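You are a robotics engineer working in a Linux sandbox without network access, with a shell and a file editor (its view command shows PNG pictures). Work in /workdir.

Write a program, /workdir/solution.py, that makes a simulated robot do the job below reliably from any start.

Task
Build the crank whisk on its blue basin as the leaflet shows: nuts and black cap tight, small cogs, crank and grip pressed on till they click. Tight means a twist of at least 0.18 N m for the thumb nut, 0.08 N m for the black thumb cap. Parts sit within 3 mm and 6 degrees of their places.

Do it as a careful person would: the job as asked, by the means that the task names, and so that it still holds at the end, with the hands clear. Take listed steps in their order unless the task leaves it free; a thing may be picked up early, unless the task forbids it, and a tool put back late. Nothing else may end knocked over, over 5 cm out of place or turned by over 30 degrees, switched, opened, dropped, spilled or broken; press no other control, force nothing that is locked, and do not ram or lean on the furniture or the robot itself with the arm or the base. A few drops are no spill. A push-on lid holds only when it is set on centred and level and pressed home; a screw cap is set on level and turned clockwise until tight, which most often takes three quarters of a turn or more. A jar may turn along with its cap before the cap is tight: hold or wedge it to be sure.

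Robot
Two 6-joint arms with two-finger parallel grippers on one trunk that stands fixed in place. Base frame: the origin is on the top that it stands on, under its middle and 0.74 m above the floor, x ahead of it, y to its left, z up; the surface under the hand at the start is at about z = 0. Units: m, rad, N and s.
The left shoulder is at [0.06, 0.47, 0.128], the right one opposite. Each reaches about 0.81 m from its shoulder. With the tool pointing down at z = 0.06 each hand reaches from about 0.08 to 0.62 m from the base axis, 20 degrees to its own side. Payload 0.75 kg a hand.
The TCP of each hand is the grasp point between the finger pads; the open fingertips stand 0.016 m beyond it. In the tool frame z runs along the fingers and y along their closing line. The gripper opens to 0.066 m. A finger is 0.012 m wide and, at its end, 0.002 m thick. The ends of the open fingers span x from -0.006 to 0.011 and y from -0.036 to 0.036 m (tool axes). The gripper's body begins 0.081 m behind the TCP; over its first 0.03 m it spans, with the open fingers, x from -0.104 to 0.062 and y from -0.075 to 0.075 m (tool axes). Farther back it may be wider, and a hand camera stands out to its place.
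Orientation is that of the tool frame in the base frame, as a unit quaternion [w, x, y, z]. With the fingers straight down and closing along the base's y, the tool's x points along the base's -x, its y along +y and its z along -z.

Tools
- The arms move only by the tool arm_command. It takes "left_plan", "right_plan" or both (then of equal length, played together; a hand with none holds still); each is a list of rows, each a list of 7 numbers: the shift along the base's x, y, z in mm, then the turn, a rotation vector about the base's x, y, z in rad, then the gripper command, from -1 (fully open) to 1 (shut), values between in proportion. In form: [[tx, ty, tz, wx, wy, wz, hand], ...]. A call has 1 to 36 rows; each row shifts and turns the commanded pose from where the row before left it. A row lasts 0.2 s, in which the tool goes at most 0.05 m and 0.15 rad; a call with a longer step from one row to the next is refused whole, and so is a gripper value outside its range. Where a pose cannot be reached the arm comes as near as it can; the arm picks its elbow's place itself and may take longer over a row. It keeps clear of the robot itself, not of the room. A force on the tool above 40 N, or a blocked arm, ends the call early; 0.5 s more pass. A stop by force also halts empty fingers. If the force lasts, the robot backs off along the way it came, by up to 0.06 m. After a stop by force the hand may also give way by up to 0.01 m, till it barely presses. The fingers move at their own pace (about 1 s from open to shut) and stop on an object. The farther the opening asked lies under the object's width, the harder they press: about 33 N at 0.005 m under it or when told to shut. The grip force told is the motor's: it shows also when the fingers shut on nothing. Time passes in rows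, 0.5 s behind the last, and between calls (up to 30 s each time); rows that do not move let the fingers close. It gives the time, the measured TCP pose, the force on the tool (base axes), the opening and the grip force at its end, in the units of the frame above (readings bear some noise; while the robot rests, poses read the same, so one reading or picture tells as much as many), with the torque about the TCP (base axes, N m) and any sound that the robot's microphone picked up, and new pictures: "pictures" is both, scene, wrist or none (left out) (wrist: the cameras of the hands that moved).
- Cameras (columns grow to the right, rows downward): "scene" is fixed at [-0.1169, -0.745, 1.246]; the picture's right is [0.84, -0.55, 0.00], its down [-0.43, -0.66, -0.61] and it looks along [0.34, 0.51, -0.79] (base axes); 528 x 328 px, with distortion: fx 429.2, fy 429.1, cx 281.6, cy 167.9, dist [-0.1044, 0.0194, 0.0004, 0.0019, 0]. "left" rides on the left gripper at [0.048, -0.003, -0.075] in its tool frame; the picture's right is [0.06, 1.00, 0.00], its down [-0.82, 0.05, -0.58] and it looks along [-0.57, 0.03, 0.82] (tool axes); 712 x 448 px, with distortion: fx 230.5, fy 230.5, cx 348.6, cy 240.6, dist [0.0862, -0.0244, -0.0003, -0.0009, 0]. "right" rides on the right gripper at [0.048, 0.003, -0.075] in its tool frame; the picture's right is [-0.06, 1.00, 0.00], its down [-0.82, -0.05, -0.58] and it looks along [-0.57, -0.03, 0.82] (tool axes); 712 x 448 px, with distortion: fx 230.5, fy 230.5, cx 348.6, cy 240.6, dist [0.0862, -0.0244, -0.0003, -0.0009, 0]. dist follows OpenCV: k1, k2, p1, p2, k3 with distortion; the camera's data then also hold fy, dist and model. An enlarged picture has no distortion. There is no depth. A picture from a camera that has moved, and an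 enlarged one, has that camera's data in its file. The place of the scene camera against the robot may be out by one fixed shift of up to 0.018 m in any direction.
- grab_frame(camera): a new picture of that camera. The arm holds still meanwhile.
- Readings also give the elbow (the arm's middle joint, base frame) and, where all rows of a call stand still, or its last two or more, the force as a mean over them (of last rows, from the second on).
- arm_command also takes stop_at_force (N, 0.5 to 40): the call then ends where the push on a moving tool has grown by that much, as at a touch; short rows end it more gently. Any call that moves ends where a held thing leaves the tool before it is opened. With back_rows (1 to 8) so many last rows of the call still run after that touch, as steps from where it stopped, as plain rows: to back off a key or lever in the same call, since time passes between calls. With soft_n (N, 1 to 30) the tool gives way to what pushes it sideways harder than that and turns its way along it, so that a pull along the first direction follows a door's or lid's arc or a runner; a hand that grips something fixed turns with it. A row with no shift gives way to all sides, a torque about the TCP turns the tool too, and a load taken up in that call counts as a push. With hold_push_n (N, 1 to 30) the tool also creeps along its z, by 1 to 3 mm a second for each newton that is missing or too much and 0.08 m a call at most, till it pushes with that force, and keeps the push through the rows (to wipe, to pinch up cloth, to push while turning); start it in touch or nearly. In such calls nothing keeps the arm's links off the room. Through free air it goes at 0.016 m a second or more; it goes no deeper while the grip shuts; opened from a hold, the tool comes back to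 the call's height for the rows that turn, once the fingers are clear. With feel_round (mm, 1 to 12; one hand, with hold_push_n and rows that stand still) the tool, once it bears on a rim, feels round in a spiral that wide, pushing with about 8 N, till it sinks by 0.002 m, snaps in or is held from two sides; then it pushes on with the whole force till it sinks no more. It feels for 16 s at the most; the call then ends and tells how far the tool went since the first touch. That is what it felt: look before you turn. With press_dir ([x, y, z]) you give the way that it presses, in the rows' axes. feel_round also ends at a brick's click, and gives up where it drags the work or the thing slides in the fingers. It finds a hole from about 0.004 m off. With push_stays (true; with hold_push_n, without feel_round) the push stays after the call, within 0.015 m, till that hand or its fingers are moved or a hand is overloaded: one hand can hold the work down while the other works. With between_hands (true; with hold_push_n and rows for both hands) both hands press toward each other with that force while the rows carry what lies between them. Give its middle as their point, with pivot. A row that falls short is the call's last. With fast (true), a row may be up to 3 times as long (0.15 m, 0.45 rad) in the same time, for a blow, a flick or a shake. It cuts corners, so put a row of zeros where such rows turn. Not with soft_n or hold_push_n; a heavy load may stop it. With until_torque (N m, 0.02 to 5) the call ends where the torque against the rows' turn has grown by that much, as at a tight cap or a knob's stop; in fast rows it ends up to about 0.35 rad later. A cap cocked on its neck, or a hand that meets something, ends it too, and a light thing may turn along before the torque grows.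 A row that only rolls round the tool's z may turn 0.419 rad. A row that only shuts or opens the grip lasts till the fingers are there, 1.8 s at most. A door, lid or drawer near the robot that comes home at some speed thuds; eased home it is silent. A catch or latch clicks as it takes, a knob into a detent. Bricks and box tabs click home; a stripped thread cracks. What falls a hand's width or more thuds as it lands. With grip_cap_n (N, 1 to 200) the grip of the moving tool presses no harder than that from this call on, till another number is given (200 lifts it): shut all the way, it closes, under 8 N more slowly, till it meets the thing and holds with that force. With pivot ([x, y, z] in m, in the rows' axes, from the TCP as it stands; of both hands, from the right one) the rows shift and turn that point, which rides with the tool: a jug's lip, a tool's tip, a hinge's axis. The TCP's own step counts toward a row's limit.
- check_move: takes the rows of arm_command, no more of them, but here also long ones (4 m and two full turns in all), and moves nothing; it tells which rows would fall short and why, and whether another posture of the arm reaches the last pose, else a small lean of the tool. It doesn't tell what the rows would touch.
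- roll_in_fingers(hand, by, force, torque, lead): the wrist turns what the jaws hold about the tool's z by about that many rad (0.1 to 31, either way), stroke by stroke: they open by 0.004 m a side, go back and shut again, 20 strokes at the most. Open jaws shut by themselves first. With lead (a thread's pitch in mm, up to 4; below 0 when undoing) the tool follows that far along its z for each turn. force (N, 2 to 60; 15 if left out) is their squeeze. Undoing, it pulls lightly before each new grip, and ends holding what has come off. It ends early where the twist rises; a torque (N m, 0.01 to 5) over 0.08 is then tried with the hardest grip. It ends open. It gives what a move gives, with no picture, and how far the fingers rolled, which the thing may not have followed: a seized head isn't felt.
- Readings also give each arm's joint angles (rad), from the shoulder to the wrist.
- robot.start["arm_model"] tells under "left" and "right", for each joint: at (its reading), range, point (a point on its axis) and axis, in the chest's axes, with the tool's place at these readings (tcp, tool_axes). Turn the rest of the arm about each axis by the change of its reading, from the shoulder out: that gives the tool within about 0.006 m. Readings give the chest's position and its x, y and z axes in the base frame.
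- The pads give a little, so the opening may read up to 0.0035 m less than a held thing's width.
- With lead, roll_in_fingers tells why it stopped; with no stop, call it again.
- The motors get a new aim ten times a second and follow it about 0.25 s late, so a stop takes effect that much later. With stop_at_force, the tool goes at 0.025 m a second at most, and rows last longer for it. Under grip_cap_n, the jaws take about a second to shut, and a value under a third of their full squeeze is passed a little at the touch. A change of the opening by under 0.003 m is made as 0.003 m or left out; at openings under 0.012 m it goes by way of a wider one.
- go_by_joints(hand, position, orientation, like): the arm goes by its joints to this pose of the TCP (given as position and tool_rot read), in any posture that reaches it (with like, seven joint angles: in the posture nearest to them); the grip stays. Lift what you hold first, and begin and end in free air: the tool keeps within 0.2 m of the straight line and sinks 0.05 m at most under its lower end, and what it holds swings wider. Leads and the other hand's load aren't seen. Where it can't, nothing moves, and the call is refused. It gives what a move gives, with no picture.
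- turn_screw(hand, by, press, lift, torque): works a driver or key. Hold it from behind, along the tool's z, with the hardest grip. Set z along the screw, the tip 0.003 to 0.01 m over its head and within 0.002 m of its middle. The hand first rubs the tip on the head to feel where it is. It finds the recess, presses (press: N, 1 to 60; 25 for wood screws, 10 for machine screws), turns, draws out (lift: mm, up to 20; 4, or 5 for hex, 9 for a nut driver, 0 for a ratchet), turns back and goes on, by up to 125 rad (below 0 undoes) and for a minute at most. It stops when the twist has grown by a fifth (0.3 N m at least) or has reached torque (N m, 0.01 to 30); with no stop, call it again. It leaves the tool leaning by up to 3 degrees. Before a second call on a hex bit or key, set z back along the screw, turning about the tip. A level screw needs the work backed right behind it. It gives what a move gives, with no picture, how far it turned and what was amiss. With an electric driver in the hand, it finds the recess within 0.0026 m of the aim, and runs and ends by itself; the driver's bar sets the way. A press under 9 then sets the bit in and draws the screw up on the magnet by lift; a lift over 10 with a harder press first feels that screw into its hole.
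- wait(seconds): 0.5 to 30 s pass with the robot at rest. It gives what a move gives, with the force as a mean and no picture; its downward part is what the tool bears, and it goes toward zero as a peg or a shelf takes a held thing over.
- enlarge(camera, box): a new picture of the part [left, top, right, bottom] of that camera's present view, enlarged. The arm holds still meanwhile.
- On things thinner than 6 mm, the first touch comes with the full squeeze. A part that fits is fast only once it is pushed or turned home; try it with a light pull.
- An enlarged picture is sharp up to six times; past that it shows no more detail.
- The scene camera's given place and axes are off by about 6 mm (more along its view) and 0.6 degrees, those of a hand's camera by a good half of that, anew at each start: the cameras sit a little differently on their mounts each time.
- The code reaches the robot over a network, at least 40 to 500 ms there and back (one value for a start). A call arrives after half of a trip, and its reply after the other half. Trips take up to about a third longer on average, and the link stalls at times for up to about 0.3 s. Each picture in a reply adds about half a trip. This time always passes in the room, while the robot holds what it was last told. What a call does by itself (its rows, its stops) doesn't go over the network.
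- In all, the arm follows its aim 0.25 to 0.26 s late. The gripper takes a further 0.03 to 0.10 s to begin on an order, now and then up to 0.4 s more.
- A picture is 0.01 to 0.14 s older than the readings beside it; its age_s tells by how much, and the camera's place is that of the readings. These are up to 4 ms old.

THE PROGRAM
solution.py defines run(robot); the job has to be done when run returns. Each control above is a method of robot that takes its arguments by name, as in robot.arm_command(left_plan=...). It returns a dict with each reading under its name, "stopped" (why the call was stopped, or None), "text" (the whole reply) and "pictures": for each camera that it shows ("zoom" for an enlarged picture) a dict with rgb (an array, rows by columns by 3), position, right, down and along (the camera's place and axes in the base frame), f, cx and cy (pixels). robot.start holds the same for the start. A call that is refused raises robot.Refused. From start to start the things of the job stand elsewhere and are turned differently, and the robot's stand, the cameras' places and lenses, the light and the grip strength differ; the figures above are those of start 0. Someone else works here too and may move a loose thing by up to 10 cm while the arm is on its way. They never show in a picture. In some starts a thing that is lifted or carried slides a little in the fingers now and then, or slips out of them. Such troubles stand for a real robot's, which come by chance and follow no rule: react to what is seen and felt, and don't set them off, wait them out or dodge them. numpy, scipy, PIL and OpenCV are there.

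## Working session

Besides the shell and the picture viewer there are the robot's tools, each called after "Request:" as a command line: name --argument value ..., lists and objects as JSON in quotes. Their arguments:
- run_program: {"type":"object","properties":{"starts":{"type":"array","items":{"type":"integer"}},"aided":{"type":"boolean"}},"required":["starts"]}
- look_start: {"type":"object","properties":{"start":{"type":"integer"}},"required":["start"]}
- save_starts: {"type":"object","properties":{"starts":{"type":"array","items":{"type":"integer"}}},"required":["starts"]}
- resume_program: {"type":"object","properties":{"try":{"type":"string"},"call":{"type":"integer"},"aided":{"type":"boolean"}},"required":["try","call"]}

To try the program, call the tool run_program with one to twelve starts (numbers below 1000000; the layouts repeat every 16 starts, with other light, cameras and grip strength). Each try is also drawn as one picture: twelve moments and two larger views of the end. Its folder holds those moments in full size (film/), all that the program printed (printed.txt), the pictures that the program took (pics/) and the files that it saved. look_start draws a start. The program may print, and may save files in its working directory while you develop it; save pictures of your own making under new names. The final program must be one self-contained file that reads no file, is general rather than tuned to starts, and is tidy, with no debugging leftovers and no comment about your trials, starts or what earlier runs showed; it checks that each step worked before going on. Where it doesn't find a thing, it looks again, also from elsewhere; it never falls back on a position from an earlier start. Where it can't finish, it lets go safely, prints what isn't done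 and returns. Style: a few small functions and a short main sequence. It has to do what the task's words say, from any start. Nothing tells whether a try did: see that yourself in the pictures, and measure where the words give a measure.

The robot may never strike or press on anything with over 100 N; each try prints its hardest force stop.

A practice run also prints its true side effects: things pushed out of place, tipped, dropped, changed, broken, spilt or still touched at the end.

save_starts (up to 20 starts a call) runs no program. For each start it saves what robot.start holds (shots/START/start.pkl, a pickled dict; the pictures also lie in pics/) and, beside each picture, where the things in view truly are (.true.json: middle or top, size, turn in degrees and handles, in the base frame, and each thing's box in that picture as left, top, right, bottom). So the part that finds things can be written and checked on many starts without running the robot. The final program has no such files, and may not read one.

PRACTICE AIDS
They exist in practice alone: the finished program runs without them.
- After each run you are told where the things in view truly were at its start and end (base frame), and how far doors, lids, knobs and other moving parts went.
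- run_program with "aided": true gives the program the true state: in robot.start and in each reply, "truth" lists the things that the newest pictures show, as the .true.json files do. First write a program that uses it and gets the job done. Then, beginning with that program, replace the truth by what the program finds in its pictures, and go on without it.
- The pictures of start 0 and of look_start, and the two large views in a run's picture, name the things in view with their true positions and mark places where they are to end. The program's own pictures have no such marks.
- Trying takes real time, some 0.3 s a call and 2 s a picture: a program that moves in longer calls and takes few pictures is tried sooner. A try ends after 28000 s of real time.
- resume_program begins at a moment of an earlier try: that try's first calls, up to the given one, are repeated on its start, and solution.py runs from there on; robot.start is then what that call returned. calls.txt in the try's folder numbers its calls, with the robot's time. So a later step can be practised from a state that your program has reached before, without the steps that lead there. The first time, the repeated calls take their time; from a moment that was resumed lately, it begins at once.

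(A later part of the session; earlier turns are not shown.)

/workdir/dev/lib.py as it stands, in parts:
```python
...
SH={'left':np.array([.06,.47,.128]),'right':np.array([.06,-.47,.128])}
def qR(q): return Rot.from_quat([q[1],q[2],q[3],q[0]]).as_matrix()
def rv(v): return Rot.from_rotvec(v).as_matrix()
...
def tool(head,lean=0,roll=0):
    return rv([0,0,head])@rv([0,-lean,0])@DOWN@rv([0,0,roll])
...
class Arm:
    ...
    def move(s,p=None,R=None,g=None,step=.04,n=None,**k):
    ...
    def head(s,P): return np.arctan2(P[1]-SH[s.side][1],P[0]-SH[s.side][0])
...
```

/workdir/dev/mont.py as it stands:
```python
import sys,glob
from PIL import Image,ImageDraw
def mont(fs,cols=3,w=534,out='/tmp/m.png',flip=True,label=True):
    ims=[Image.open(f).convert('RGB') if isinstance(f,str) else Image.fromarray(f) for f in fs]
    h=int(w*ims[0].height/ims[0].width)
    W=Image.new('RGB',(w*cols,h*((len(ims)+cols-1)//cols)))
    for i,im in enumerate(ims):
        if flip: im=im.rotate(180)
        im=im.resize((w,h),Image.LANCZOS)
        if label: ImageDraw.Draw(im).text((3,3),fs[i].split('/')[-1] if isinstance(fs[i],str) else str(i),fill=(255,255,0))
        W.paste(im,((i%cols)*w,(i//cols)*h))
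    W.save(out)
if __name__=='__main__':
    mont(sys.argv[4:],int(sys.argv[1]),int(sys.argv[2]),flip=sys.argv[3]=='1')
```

View /tmp/m.png

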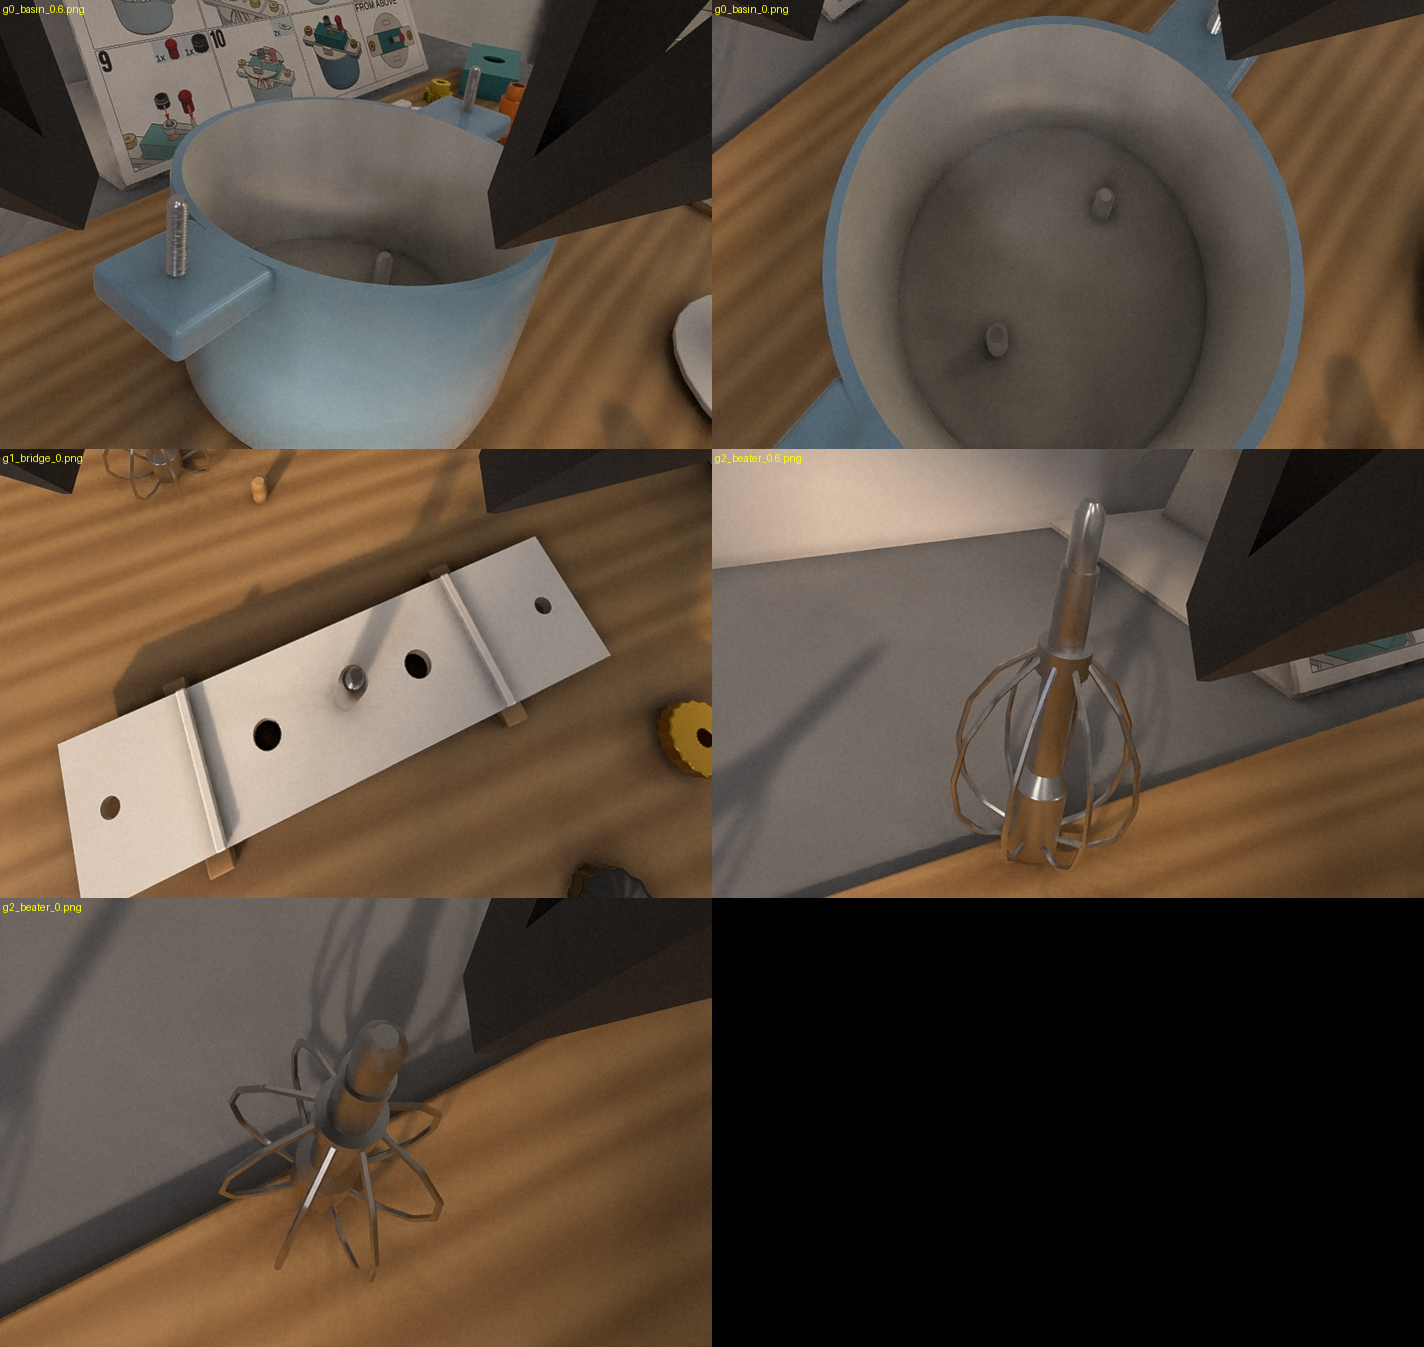

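```bash
cd /workdir/runs/007_start0; python3 ../../dev/mont.py 3 534 1 g4_* g5_guard_0.6.png g6_* g7_housing_0.6.png g7_housing_0.png g10_* g9_* g12_* g13_* g14_*
```

```text
(no output)
```

View /tmp/m.png

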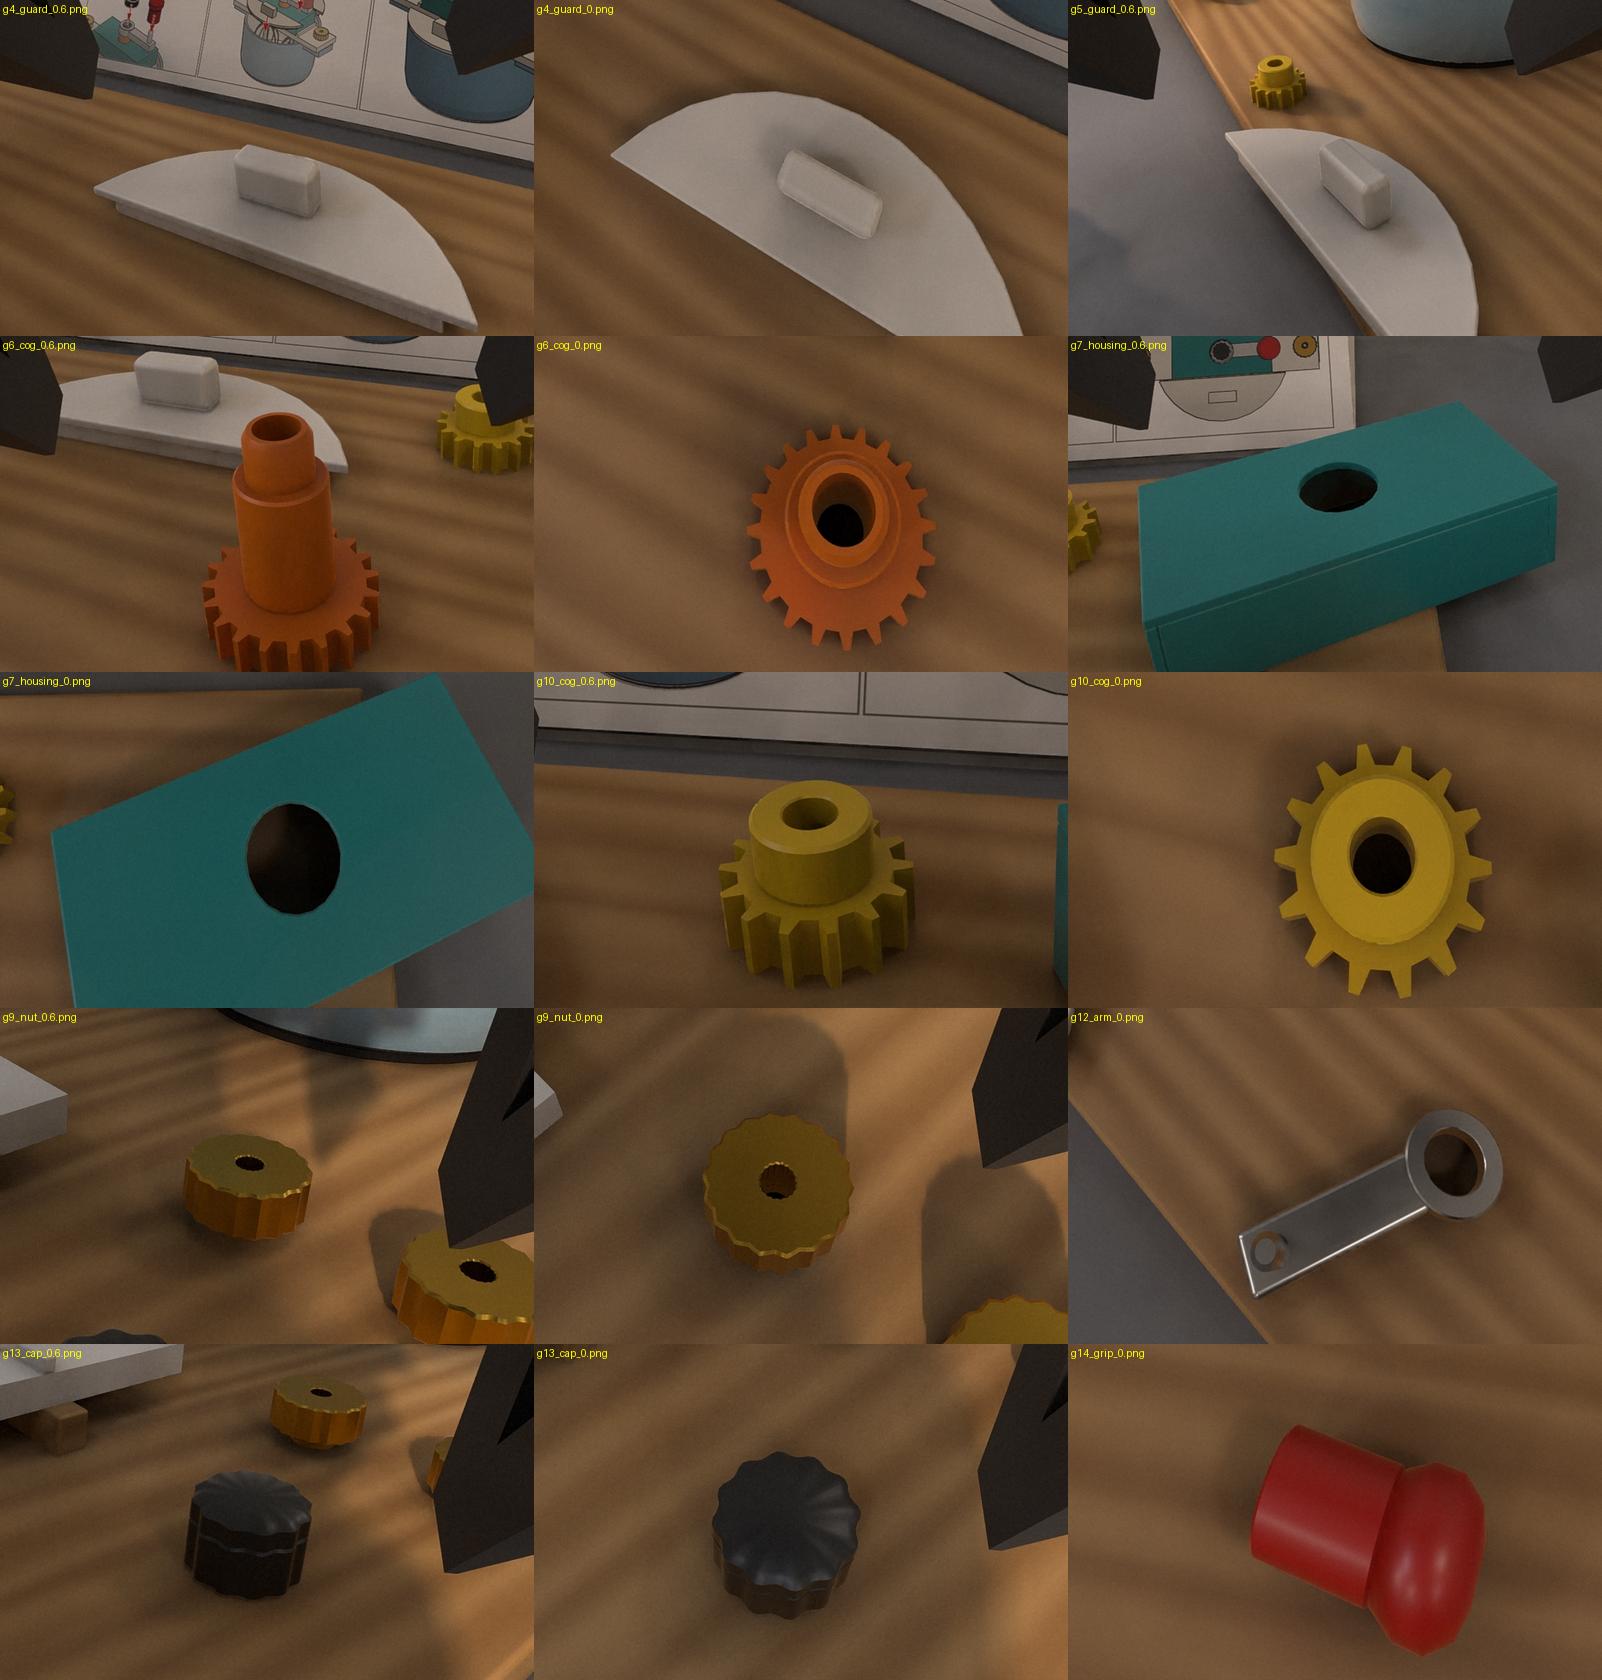

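```bash
cd /workdir/runs/007_start14; python3 ../../dev/mont.py 3 534 1 g10_* g14_* g2_* g8_* g9_*; mv /tmp/m.png /tmp/m2.png
```

```text
(no output)
```

View /tmp/m2.png

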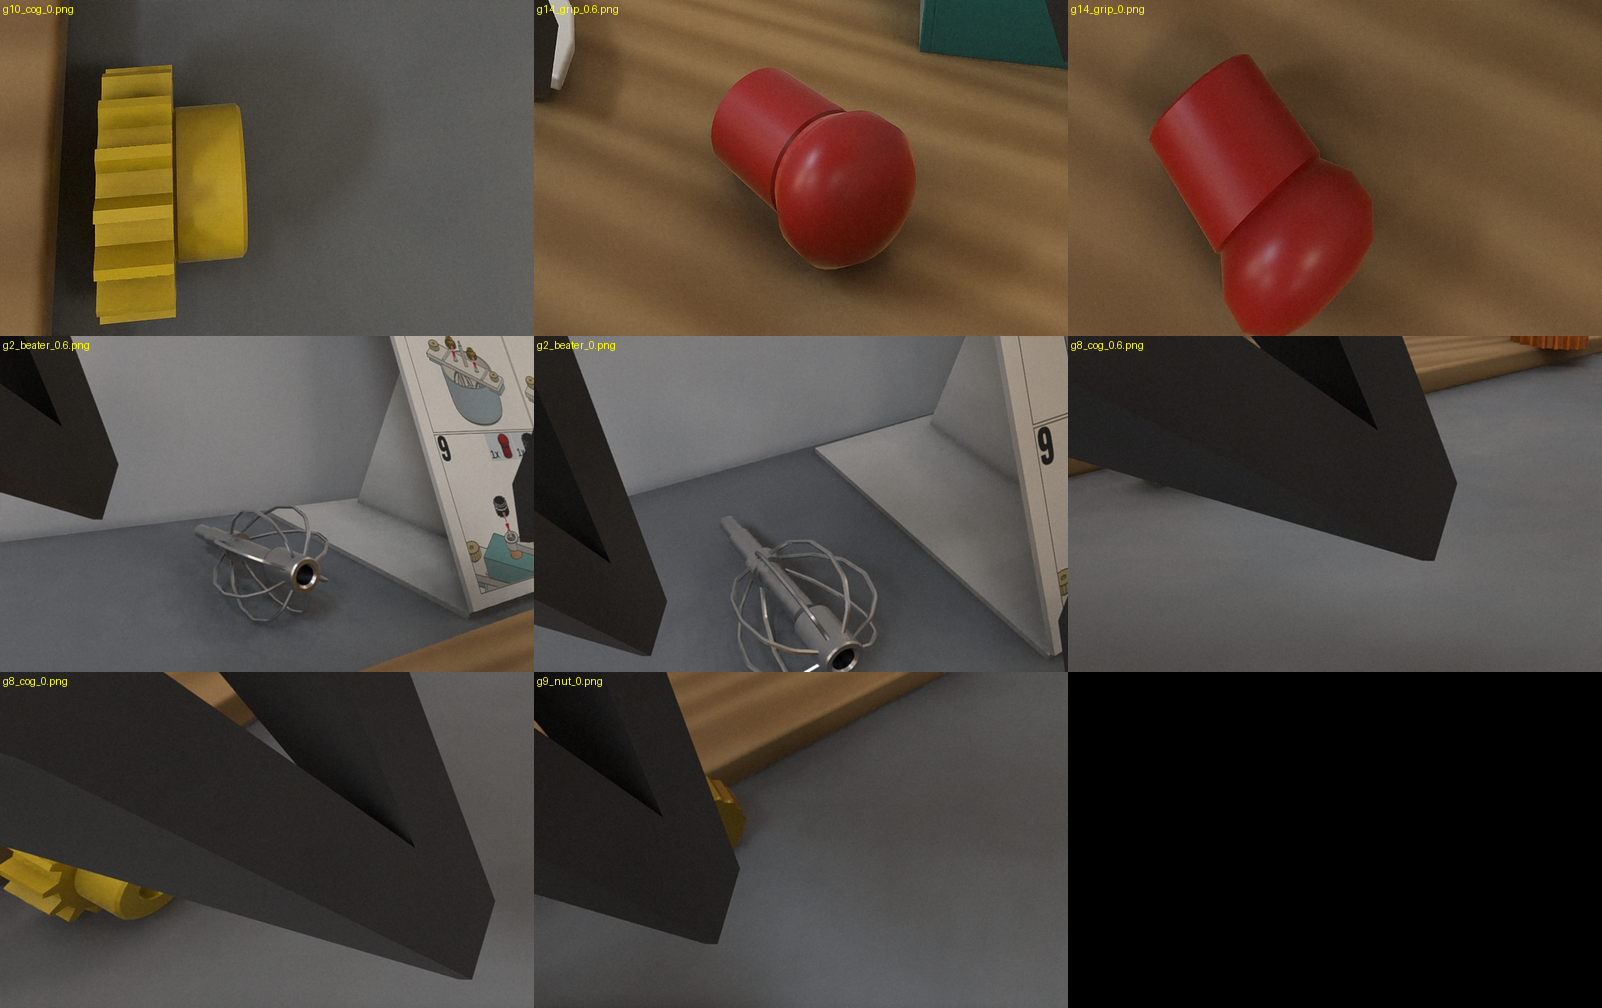

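View /workdir/runs/007_start14/film.png

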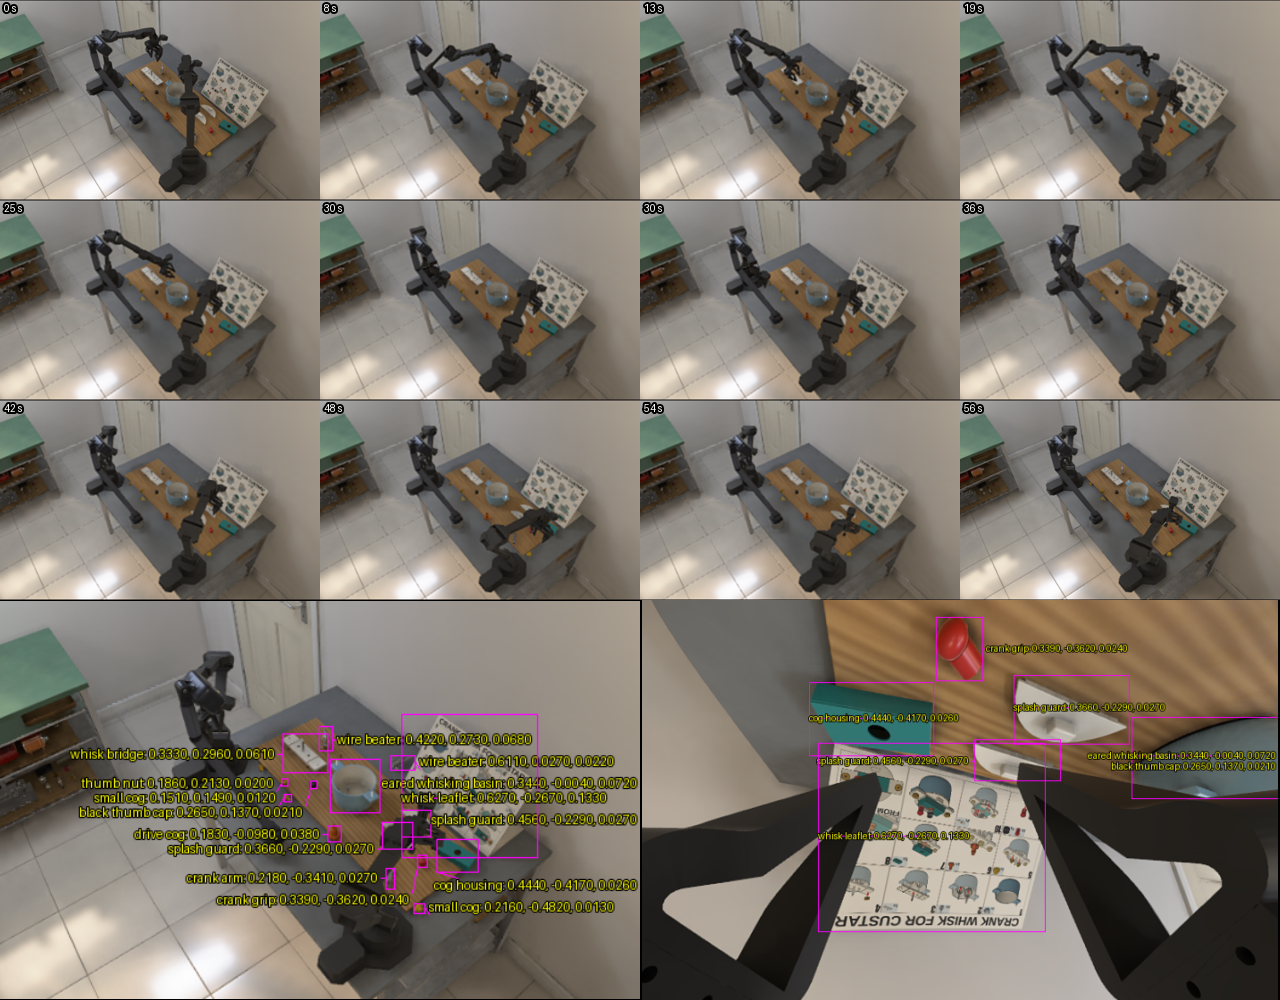

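```bash
cd /workdir; cat > /tmp/a.py <<'EOF'
import sys; sys.path.insert(0,'/workdir/dev')
from lib import *
np.set_printoptions(precision=3,suppress=True,linewidth=200)
for s in range(16):
    d=pickle.load(open(f'shots/{s}/start.pkl','rb'))
    o=f'{s}'
    for side in ('left','right'):
        p=d['pictures'][side];R=qR(d[side+'_tool_rot'])
        o+=f" {np.round(R.T@(p['position']-d[side+'_position'])*1000)} {R.T@p['along']} {R.T@p['right']}"
    print(o,p['f'],p['cx'],p['cy'],p['rgb'].shape[:2],p['dist'][:2],np.array(d['arm_model']['left']['point'][1]),d['chest position'],d['pictures']['scene']['position'],d['pictures']['scene']['f'])
EOF
python3 /tmp/a.py; python3 dev/mont.py 4 400 1 $(for s in 1 3 4 5 6 7 8 9 10 11 12 13; do echo shots/$s/pics/000_left.png; done)
```

```text
0 [ 48.  -2. -74.] [-0.574  0.033  0.818] [0.059 0.998 0.   ] [ 47.   2. -75.] [-0.573 -0.036  0.819] [-0.06   0.998  0.001] 230.5 348.6 240.6 (448, 712) [ 0.086 -0.024] [0.06 0.47 0.  ] [0.0001, -0.0001, 0.128] [-0.117 -0.745  1.246] 429.2
1 [ 48.  -1. -74.] [-0.575  0.034  0.818] [ 0.06   0.998 -0.   ] [ 48.   2. -75.] [-0.573 -0.035  0.819] [-0.06   0.998  0.001] 230.5 348.6 240.6 (448, 712) [ 0.086 -0.024] [0.06 0.47 0.  ] [0.0, -0.0, 0.1279] [-0.194 -0.908  1.081] 429.2
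2 [ 49.  -4. -74.] [-0.575  0.035  0.817] [ 0.059  0.998 -0.001] [ 48.   4. -75.] [-0.576 -0.035  0.817] [-0.06   0.998  0.001] 230.5 348.6 240.6 (448, 712) [ 0.086 -0.024] [0.06 0.47 0.  ] [-0.0002, 0.0001, 0.128] [-0.2   -0.634  0.79 ] 373.5
3 [ 48.  -4. -74.] [-0.573  0.033  0.819] [0.058 0.998 0.   ] [ 48.   4. -75.] [-0.574 -0.035  0.818] [-0.061  0.998  0.   ] 230.5 348.6 240.6 (448, 712) [ 0.086 -0.024] [0.06 0.47 0.  ] [0.0, 0.0, 0.1281] [-0.164  0.42   1.021] 338.0
4 [ 49.  -3. -74.] [-0.573  0.033  0.819] [0.058 0.998 0.   ] [ 47.   3. -75.] [-0.574 -0.037  0.818] [-0.061  0.998  0.002] 230.5 348.6 240.6 (448, 712) [ 0.086 -0.024] [0.06 0.47 0.  ] [0.0001, -0.0, 0.1279] [ 0.125 -0.869  0.677] 360.3
5 [ 47.  -3. -75.] [-0.573  0.035  0.819] [ 0.058  0.998 -0.001] [ 49.   3. -74.] [-0.574 -0.034  0.818] [-0.061  0.998 -0.001] 230.5 348.6 240.6 (448, 712) [ 0.086 -0.024] [0.06 0.47 0.  ] [-0.0, 0.0001, 0.1279] [-0.6   -1.027  1.329] 429.2
6 [ 49.  -3. -75.] [-0.571  0.036  0.82 ] [ 0.061  0.998 -0.002] [ 47.   3. -74.] [-0.571 -0.034  0.82 ] [-0.061  0.998 -0.001] 230.5 348.6 240.6 (448, 712) [ 0.086 -0.024] [0.06 0.47 0.  ] [0.0, -0.0002, 0.128] [-0.334 -1.09   1.432] 429.2
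7 [ 47.  -1. -74.] [-0.575  0.036  0.817] [ 0.059  0.998 -0.002] [ 48.   2. -74.] [-0.575 -0.035  0.817] [-0.061  0.998 -0.   ] 230.5 348.6 240.6 (448, 712) [ 0.086 -0.024] [0.06 0.47 0.  ] [0.0002, 0.0001, 0.1279] [-0.342  0.497  0.651] 397.3
8 [ 47.  -3. -74.] [-0.574  0.035  0.818] [ 0.059  0.998 -0.001] [ 49.   2. -75.] [-0.573 -0.035  0.819] [-0.061  0.998  0.   ] 230.5 348.6 240.6 (448, 712) [ 0.086 -0.024] [0.06 0.47 0.  ] [0.0, -0.0, 0.1279] [-0.208 -0.531  0.96 ] 398.8
9 [ 46.  -4. -74.] [-0.573  0.035  0.819] [0.061 0.998 0.   ] [ 49.   3. -75.] [-0.573 -0.033  0.819] [-0.059  0.998 -0.001] 230.5 348.6 240.6 (448, 712) [ 0.086 -0.024] [0.06 0.47 0.  ] [0.0001, -0.0002, 0.1279] [ 0.057 -0.622  0.925] 332.5
10 [ 46.  -3. -74.] [-0.573  0.033  0.819] [ 0.058  0.998 -0.   ] [ 49.   3. -75.] [-0.573 -0.036  0.818] [-0.063  0.998  0.   ] 230.5 348.6 240.6 (448, 712) [ 0.086 -0.024] [0.06 0.47 0.  ] [-0.0, -0.0001, 0.128] [ 0.029 -0.512  0.939] 339.9
11 [ 48.  -4. -74.] [-0.573  0.034  0.819] [0.061 0.998 0.001] [ 48.   4. -75.] [-0.574 -0.035  0.818] [-0.059  0.998  0.002] 230.5 348.6 240.6 (448, 712) [ 0.086 -0.024] [0.06 0.47 0.  ] [-0.0, -0.0001, 0.128] [-0.217 -0.665  0.685] 417.1
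12 [ 49.  -4. -74.] [-0.573  0.034  0.819] [0.061 0.998 0.001] [ 47.   4. -75.] [-0.574 -0.035  0.818] [-0.059  0.998  0.001] 230.5 348.6 240.6 (448, 712) [ 0.086 -0.024] [0.06 0.47 0.  ] [-0.0001, 0.0001, 0.1281] [-0.404 -1.015  0.875] 429.2
13 [ 49.  -4. -74.] [-0.574  0.035  0.818] [ 0.061  0.998 -0.   ] [ 46.   4. -73.] [-0.573 -0.035  0.819] [-0.061  0.998 -0.   ] 230.5 348.6 240.6 (448, 712) [ 0.086 -0.024] [0.06 0.47 0.  ] [0.0001, -0.0, 0.128] [-0.614 -1.185  1.305] 429.2
14 [ 48.  -5. -74.] [-0.574  0.034  0.818] [0.06  0.998 0.001] [ 49.   4. -75.] [-0.574 -0.036  0.818] [-0.061  0.998  0.001] 230.5 348.6 240.6 (448, 712) [ 0.086 -0.024] [0.06 0.47 0.  ] [0.0002, 0.0001, 0.1281] [-0.468 -0.972  1.41 ] 429.2
15 [ 49.  -5. -74.] [-0.573  0.035  0.819] [ 0.06   0.998 -0.001] [ 48.   4. -75.] [-0.575 -0.035  0.817] [-0.061  0.998  0.   ] 230.5 348.6 240.6 (448, 712) [ 0.086 -0.024] [0.06 0.47 0.  ] [-0.0, 0.0001, 0.128] [-0.453  0.704  1.546] 429.2
```

View /tmp/m.png

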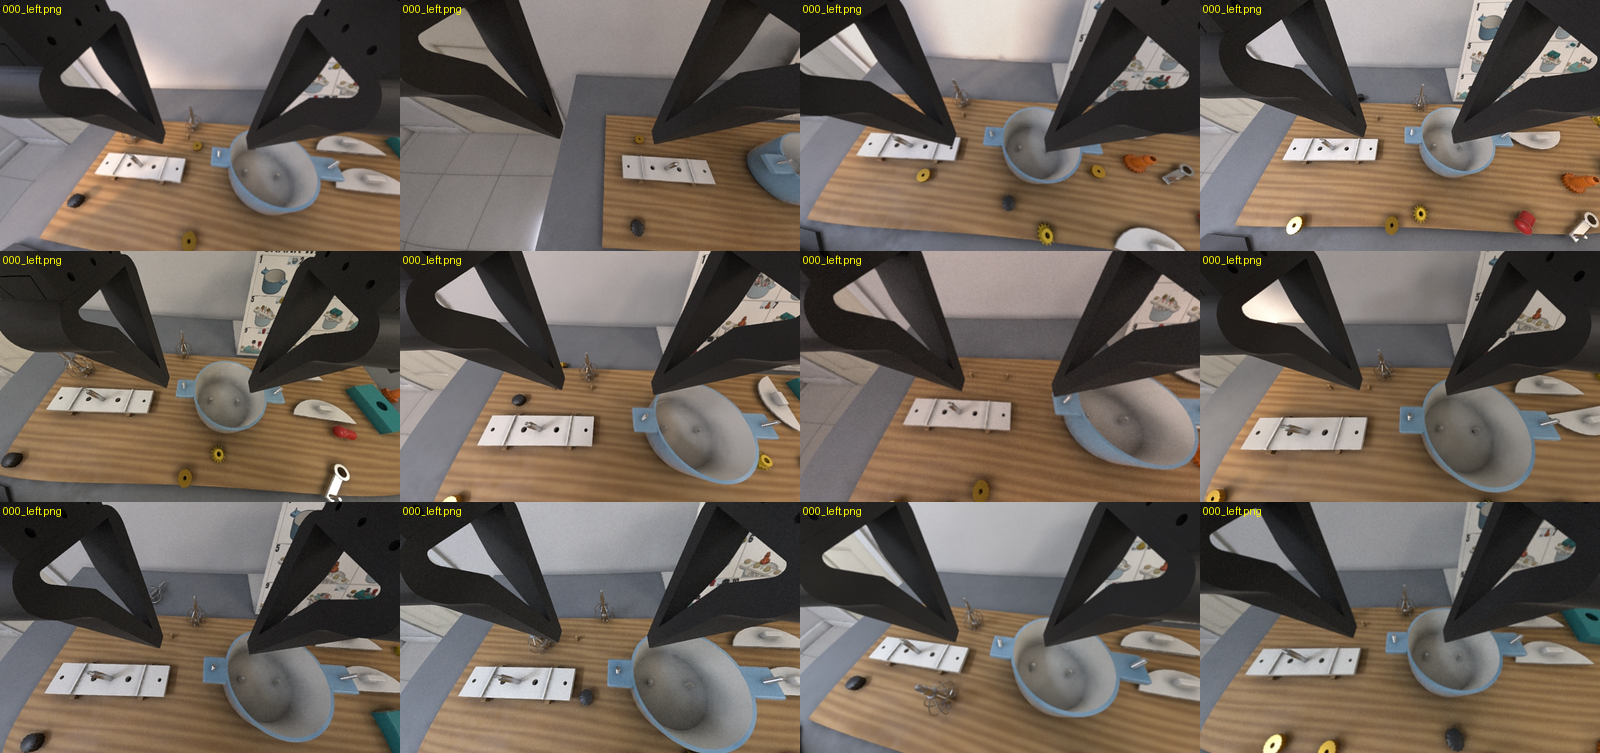

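```bash
cd /workdir; cat >> dev/lib.py <<'EOF'
def ik_ok(side,p,R):
    w=p-R[:,2]*.2-SH[side]; d=np.linalg.norm(w)
    if not .2<d<.595: return False
    el=np.arctan2(np.hypot(*w[:2]),w[2]); a=np.arccos((.306**2+d*d-.09)/(2*.306*d)); b=np.arccos((.09+d*d-.306**2)/(2*.3*d))
    f=el+b; h=np.arctan2(w[1],w[0]); fore=np.array([np.sin(f)*np.cos(h),np.sin(f)*np.sin(h),np.cos(f)])
    ang=np.arccos(fore@R[:,2])
    return .35<ang<2.1 and f+ang>0 and np.hypot(*w[:2])>.12
EOF
cat > solution.py <<'EOF'
import sys; sys.path.insert(0,'/workdir/dev')
from lib import *
def run(robot):
    rng=np.random.default_rng(1)
    A={s:Arm(robot,s) for s in ('left','right')}
    T=robot.start['truth']; B=np.array([t['centre'] for t in T if 'basin' in t['name']][0])
    out=[]
    def rec(a,r,tag):
        pic=r['pictures'][a.side]; pic=dict(pic); pic['rgb']=cv2.imencode('.png',pic['rgb'])[1]
        out.append(dict(side=a.side,tag=tag,pic=pic,cmd=(a.p,a.R),**{k:v for k,v in r.items() if k not in('pictures','text','truth')}))
    A['right'].move([.3,-.4,.25]);A['left'].move([.3,.4,.25])
    for side,sg in (('left',1),('right',-1)):
        a=A[side]
        for g in (-1,-.5,0,.5,1):
            r=a.move(g=g,n=6,pictures='wrist'); rec(a,r,'finger')
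            z=robot.enlarge(camera=side,box=[230,130,470,281])['pictures']['zoom']; rec(a,dict(r,pictures={side:z}),'fingerz')
        a.g=-1
        n=0
        while n<40:
            p=np.array([rng.uniform(.15,.43),sg*rng.uniform(-.02,.42),rng.uniform(.18,.33)])
            R=rv(rng.normal(size=3)*.2)@tool(a.head(p),rng.uniform(-.1,.8),rng.uniform(-1.5,1.5))
            if not ik_ok(side,p,R): continue
            c=R.T@(B-p)-[.048,0,-.075]; c/=np.linalg.norm(c)
            if c[2]<.65 or c[0]<-.6 or c[0]>.25 or abs(c[1])>.6: continue
            if np.linalg.norm(p-a.p)>.2: continue
            r=a.move(p,R,pictures='wrist'); rec(a,r,'pose'); n+=1
            if n%8==0:
                for d in ([.008,0,0],[-.008,0,0],[0,.008,0],[0,-.008,0]):
                    r=a.move(a.p+d,pictures='wrist'); rec(a,r,'small')
                for d in (.05,-.05):
                    r=a.move(R=a.R@rv([0,0,d]),pictures='wrist'); rec(a,r,'small')
        a.move([.3,sg*.4,.25],tool(0))
    z=robot.enlarge(camera='right',box=[0,0,712,448]); print(z['text'],{k:v for k,v in z['pictures']['zoom'].items() if k in('f','cx','cy')})
    pickle.dump(dict(out=out,start={k:v for k,v in robot.start.items() if k!='pictures'}),open('cal.pkl','wb'))
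EOF
```

```text
(no output)
```

Request:
run_program --starts '[11,27,2]' --aided true

```text
start 11: the program ran to its end; ended at 282 s after 165 calls; force stops 0; side effects: none; picture: runs/008_start11/film.png
truly, at the start (base frame, m): eared whisking basin middle [0.345, 0.0, 0.072], turned -90.0 degrees; whisk bridge middle [0.335, 0.3, 0.061], turned -90.0 degrees; wire beater middle [0.508, 0.133, 0.068], turned 120.0 degrees; wire beater middle [0.419, 0.278, 0.068], turned -122.0 degrees; splash guard middle [0.457, -0.225, 0.027], turned -90.0 degrees; splash guard middle [0.367, -0.225, 0.027], turned -90.0 degrees; drive cog middle [0.239, -0.16, 0.038], turned 132.0 degrees; cog housing middle [0.303, -0.39, 0.026], turned 68.0 degrees; small cog middle [0.239, -0.015, 0.022], turned -180.0 degrees; thumb nut middle [0.223, 0.077, 0.02], turned 79.0 degrees; small cog middle [0.191, -0.024, 0.022], turned 15.0 degrees; thumb nut middle [0.193, 0.188, 0.02], turned 57.0 degrees; crank arm middle [0.183, -0.24, 0.027], turned -97.0 degrees; black thumb cap middle [0.314, 0.158, 0.021], turned -67.0 degrees; crank grip middle [0.397, -0.415, 0.025], turned 21.0 degrees; whisk board middle [0.345, 0.0, 0.016], turned -90.0 degrees
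truly, at the end (base frame, m): eared whisking basin middle [0.345, 0.0, 0.072], turned -90.0 degrees; whisk bridge middle [0.335, 0.3, 0.061], turned -90.0 degrees; wire beater middle [0.508, 0.133, 0.068], turned 120.0 degrees; wire beater middle [0.419, 0.278, 0.068], turned -122.0 degrees; splash guard middle [0.457, -0.225, 0.027], turned -90.0 degrees; splash guard middle [0.367, -0.225, 0.027], turned -90.0 degrees; drive cog middle [0.239, -0.16, 0.038], turned 132.0 degrees; cog housing middle [0.303, -0.39, 0.026], turned 68.0 degrees; small cog middle [0.239, -0.015, 0.022], turned -180.0 degrees; thumb nut middle [0.223, 0.077, 0.02], turned 79.0 degrees; small cog middle [0.191, -0.024, 0.022], turned 15.0 degrees; thumb nut middle [0.193, 0.188, 0.02], turned 57.0 degrees; black thumb cap middle [0.314, 0.158, 0.021], turned -67.0 degrees; crank grip middle [0.397, -0.415, 0.025], turned 21.0 degrees; whisk leaflet middle [0.625, -0.27, 0.133], turned -90.0 degrees
1.00 times; it has an f, cx and cy of its own {'f': 231.2, 'cx': 338.4, 'cy': 246.2}

start 27: the program ran to its end; ended at 283 s after 165 calls; force stops 0; side effects: none; picture: runs/008_start27/film.png
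truly, at the start (base frame, m): eared whisking basin middle [0.345, 0.0, 0.072], turned -90.0 degrees; whisk bridge middle [0.335, 0.3, 0.061], turned -90.0 degrees; wire beater middle [0.508, 0.133, 0.068], turned 120.0 degrees; wire beater middle [0.419, 0.278, 0.068], turned -122.0 degrees; splash guard middle [0.457, -0.225, 0.027], turned -90.0 degrees; splash guard middle [0.367, -0.225, 0.027], turned -90.0 degrees; drive cog middle [0.239, -0.16, 0.038], turned 132.0 degrees; cog housing middle [0.303, -0.39, 0.026], turned 68.0 degrees; small cog middle [0.239, -0.015, 0.022], turned -180.0 degrees; thumb nut middle [0.223, 0.077, 0.02], turned 79.0 degrees; small cog middle [0.191, -0.024, 0.022], turned 15.0 degrees; thumb nut middle [0.193, 0.188, 0.02], turned 57.0 degrees; crank arm middle [0.183, -0.24, 0.027], turned -97.0 degrees; black thumb cap middle [0.314, 0.158, 0.021], turned -67.0 degrees; crank grip middle [0.397, -0.415, 0.025], turned 21.0 degrees; whisk board middle [0.345, 0.0, 0.016], turned -90.0 degrees
truly, at the end (base frame, m): eared whisking basin middle [0.345, 0.0, 0.072], turned -90.0 degrees; whisk bridge middle [0.335, 0.3, 0.061], turned -90.0 degrees; wire beater middle [0.508, 0.133, 0.068], turned 120.0 degrees; wire beater middle [0.419, 0.278, 0.068], turned -122.0 degrees; splash guard middle [0.457, -0.225, 0.027], turned -90.0 degrees; splash guard middle [0.367, -0.225, 0.027], turned -90.0 degrees; drive cog middle [0.239, -0.16, 0.038], turned 132.0 degrees; cog housing middle [0.303, -0.39, 0.026], turned 68.0 degrees; small cog middle [0.239, -0.015, 0.022], turned -180.0 degrees; thumb nut middle [0.223, 0.077, 0.02], turned 79.0 degrees; small cog middle [0.191, -0.024, 0.022], turned 15.0 degrees; thumb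 nut middle [0.193, 0.188, 0.02], turned 57.0 degrees; crank arm middle [0.183, -0.24, 0.027], turned -97.0 degrees; black thumb cap middle [0.314, 0.158, 0.021], turned -67.0 degrees; crank grip middle [0.397, -0.415, 0.025], turned 21.0 degrees; whisk leaflet middle [0.625, -0.27, 0.133], turned -90.0 degrees
1.00 times; it has an f, cx and cy of its own {'f': 231.2, 'cx': 338.4, 'cy': 246.2}

start 2: the program ran to its end; ended at 314 s after 165 calls; force stops 0; side effects: none; picture: runs/008_start2/film.png
truly, at the start (base frame, m): eared whisking basin middle [0.345, 0.05, 0.072], turned -90.0 degrees; whisk bridge middle [0.335, 0.35, 0.061], turned -90.0 degrees; wire beater middle [0.47, 0.219, 0.068], turned 6.0 degrees; wire beater middle [0.492, 0.338, 0.068], turned -115.0 degrees; splash guard middle [0.457, -0.175, 0.027], turned -90.0 degrees; splash guard middle [0.264, -0.215, 0.027], turned -65.0 degrees; drive cog middle [0.263, -0.429, 0.032], turned -6.0 degrees; cog housing middle [0.414, -0.33, 0.026], turned 58.0 degrees; small cog middle [0.326, -0.343, 0.022], turned 148.0 degrees; thumb nut middle [0.166, 0.249, 0.008], turned 165.0 degrees; small cog middle [0.218, 0.011, 0.022], turned -70.0 degrees; thumb nut middle [0.259, 0.438, 0.02], turned 59.0 degrees; crank arm middle [0.162, -0.112, 0.019], turned 88.0 degrees; black thumb cap middle [0.41, 0.389, 0.021], turned -67.0 degrees; crank grip middle [0.232, -0.365, 0.024], turned -82.0 degrees; whisk board middle [0.345, 0.05, 0.016], turned -90.0 degrees
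truly, at the end (base frame, m): eared whisking basin middle [0.345, 0.05, 0.072], turned -90.0 degrees; whisk bridge middle [0.335, 0.35, 0.061], turned -90.0 degrees; wire beater middle [0.47, 0.219, 0.068], turned 6.0 degrees; wire beater middle [0.492, 0.338, 0.068], turned -115.0 degrees; splash guard middle [0.457, -0.175, 0.027], turned -90.0 degrees; splash guard middle [0.264, -0.215, 0.027], turned -65.0 degrees; drive cog middle [0.263, -0.429, 0.032], turned -6.0 degrees; cog housing middle [0.414, -0.33, 0.026], turned 58.0 degrees; small cog middle [0.326, -0.343, 0.022], turned 148.0 degrees; thumb nut middle [0.166, 0.249, 0.008], turned 165.0 degrees; small cog middle [0.218, 0.011, 0.022], turned -70.0 degrees; thumb nut middle [0.259, 0.438, 0.02], turned 59.0 degrees; crank arm middle [0.162, -0.112, 0.019], turned 88.0 degrees; black thumb cap middle [0.41, 0.389, 0.021], turned -67.0 degrees; crank grip middle [0.232, -0.365, 0.024], turned -82.0 degrees; whisk leaflet middle [0.634, -0.26, 0.133], turned -90.0 degrees
1.00 times; it has an f, cx and cy of its own {'f': 231.2, 'cx': 338.4, 'cy': 246.2}
```

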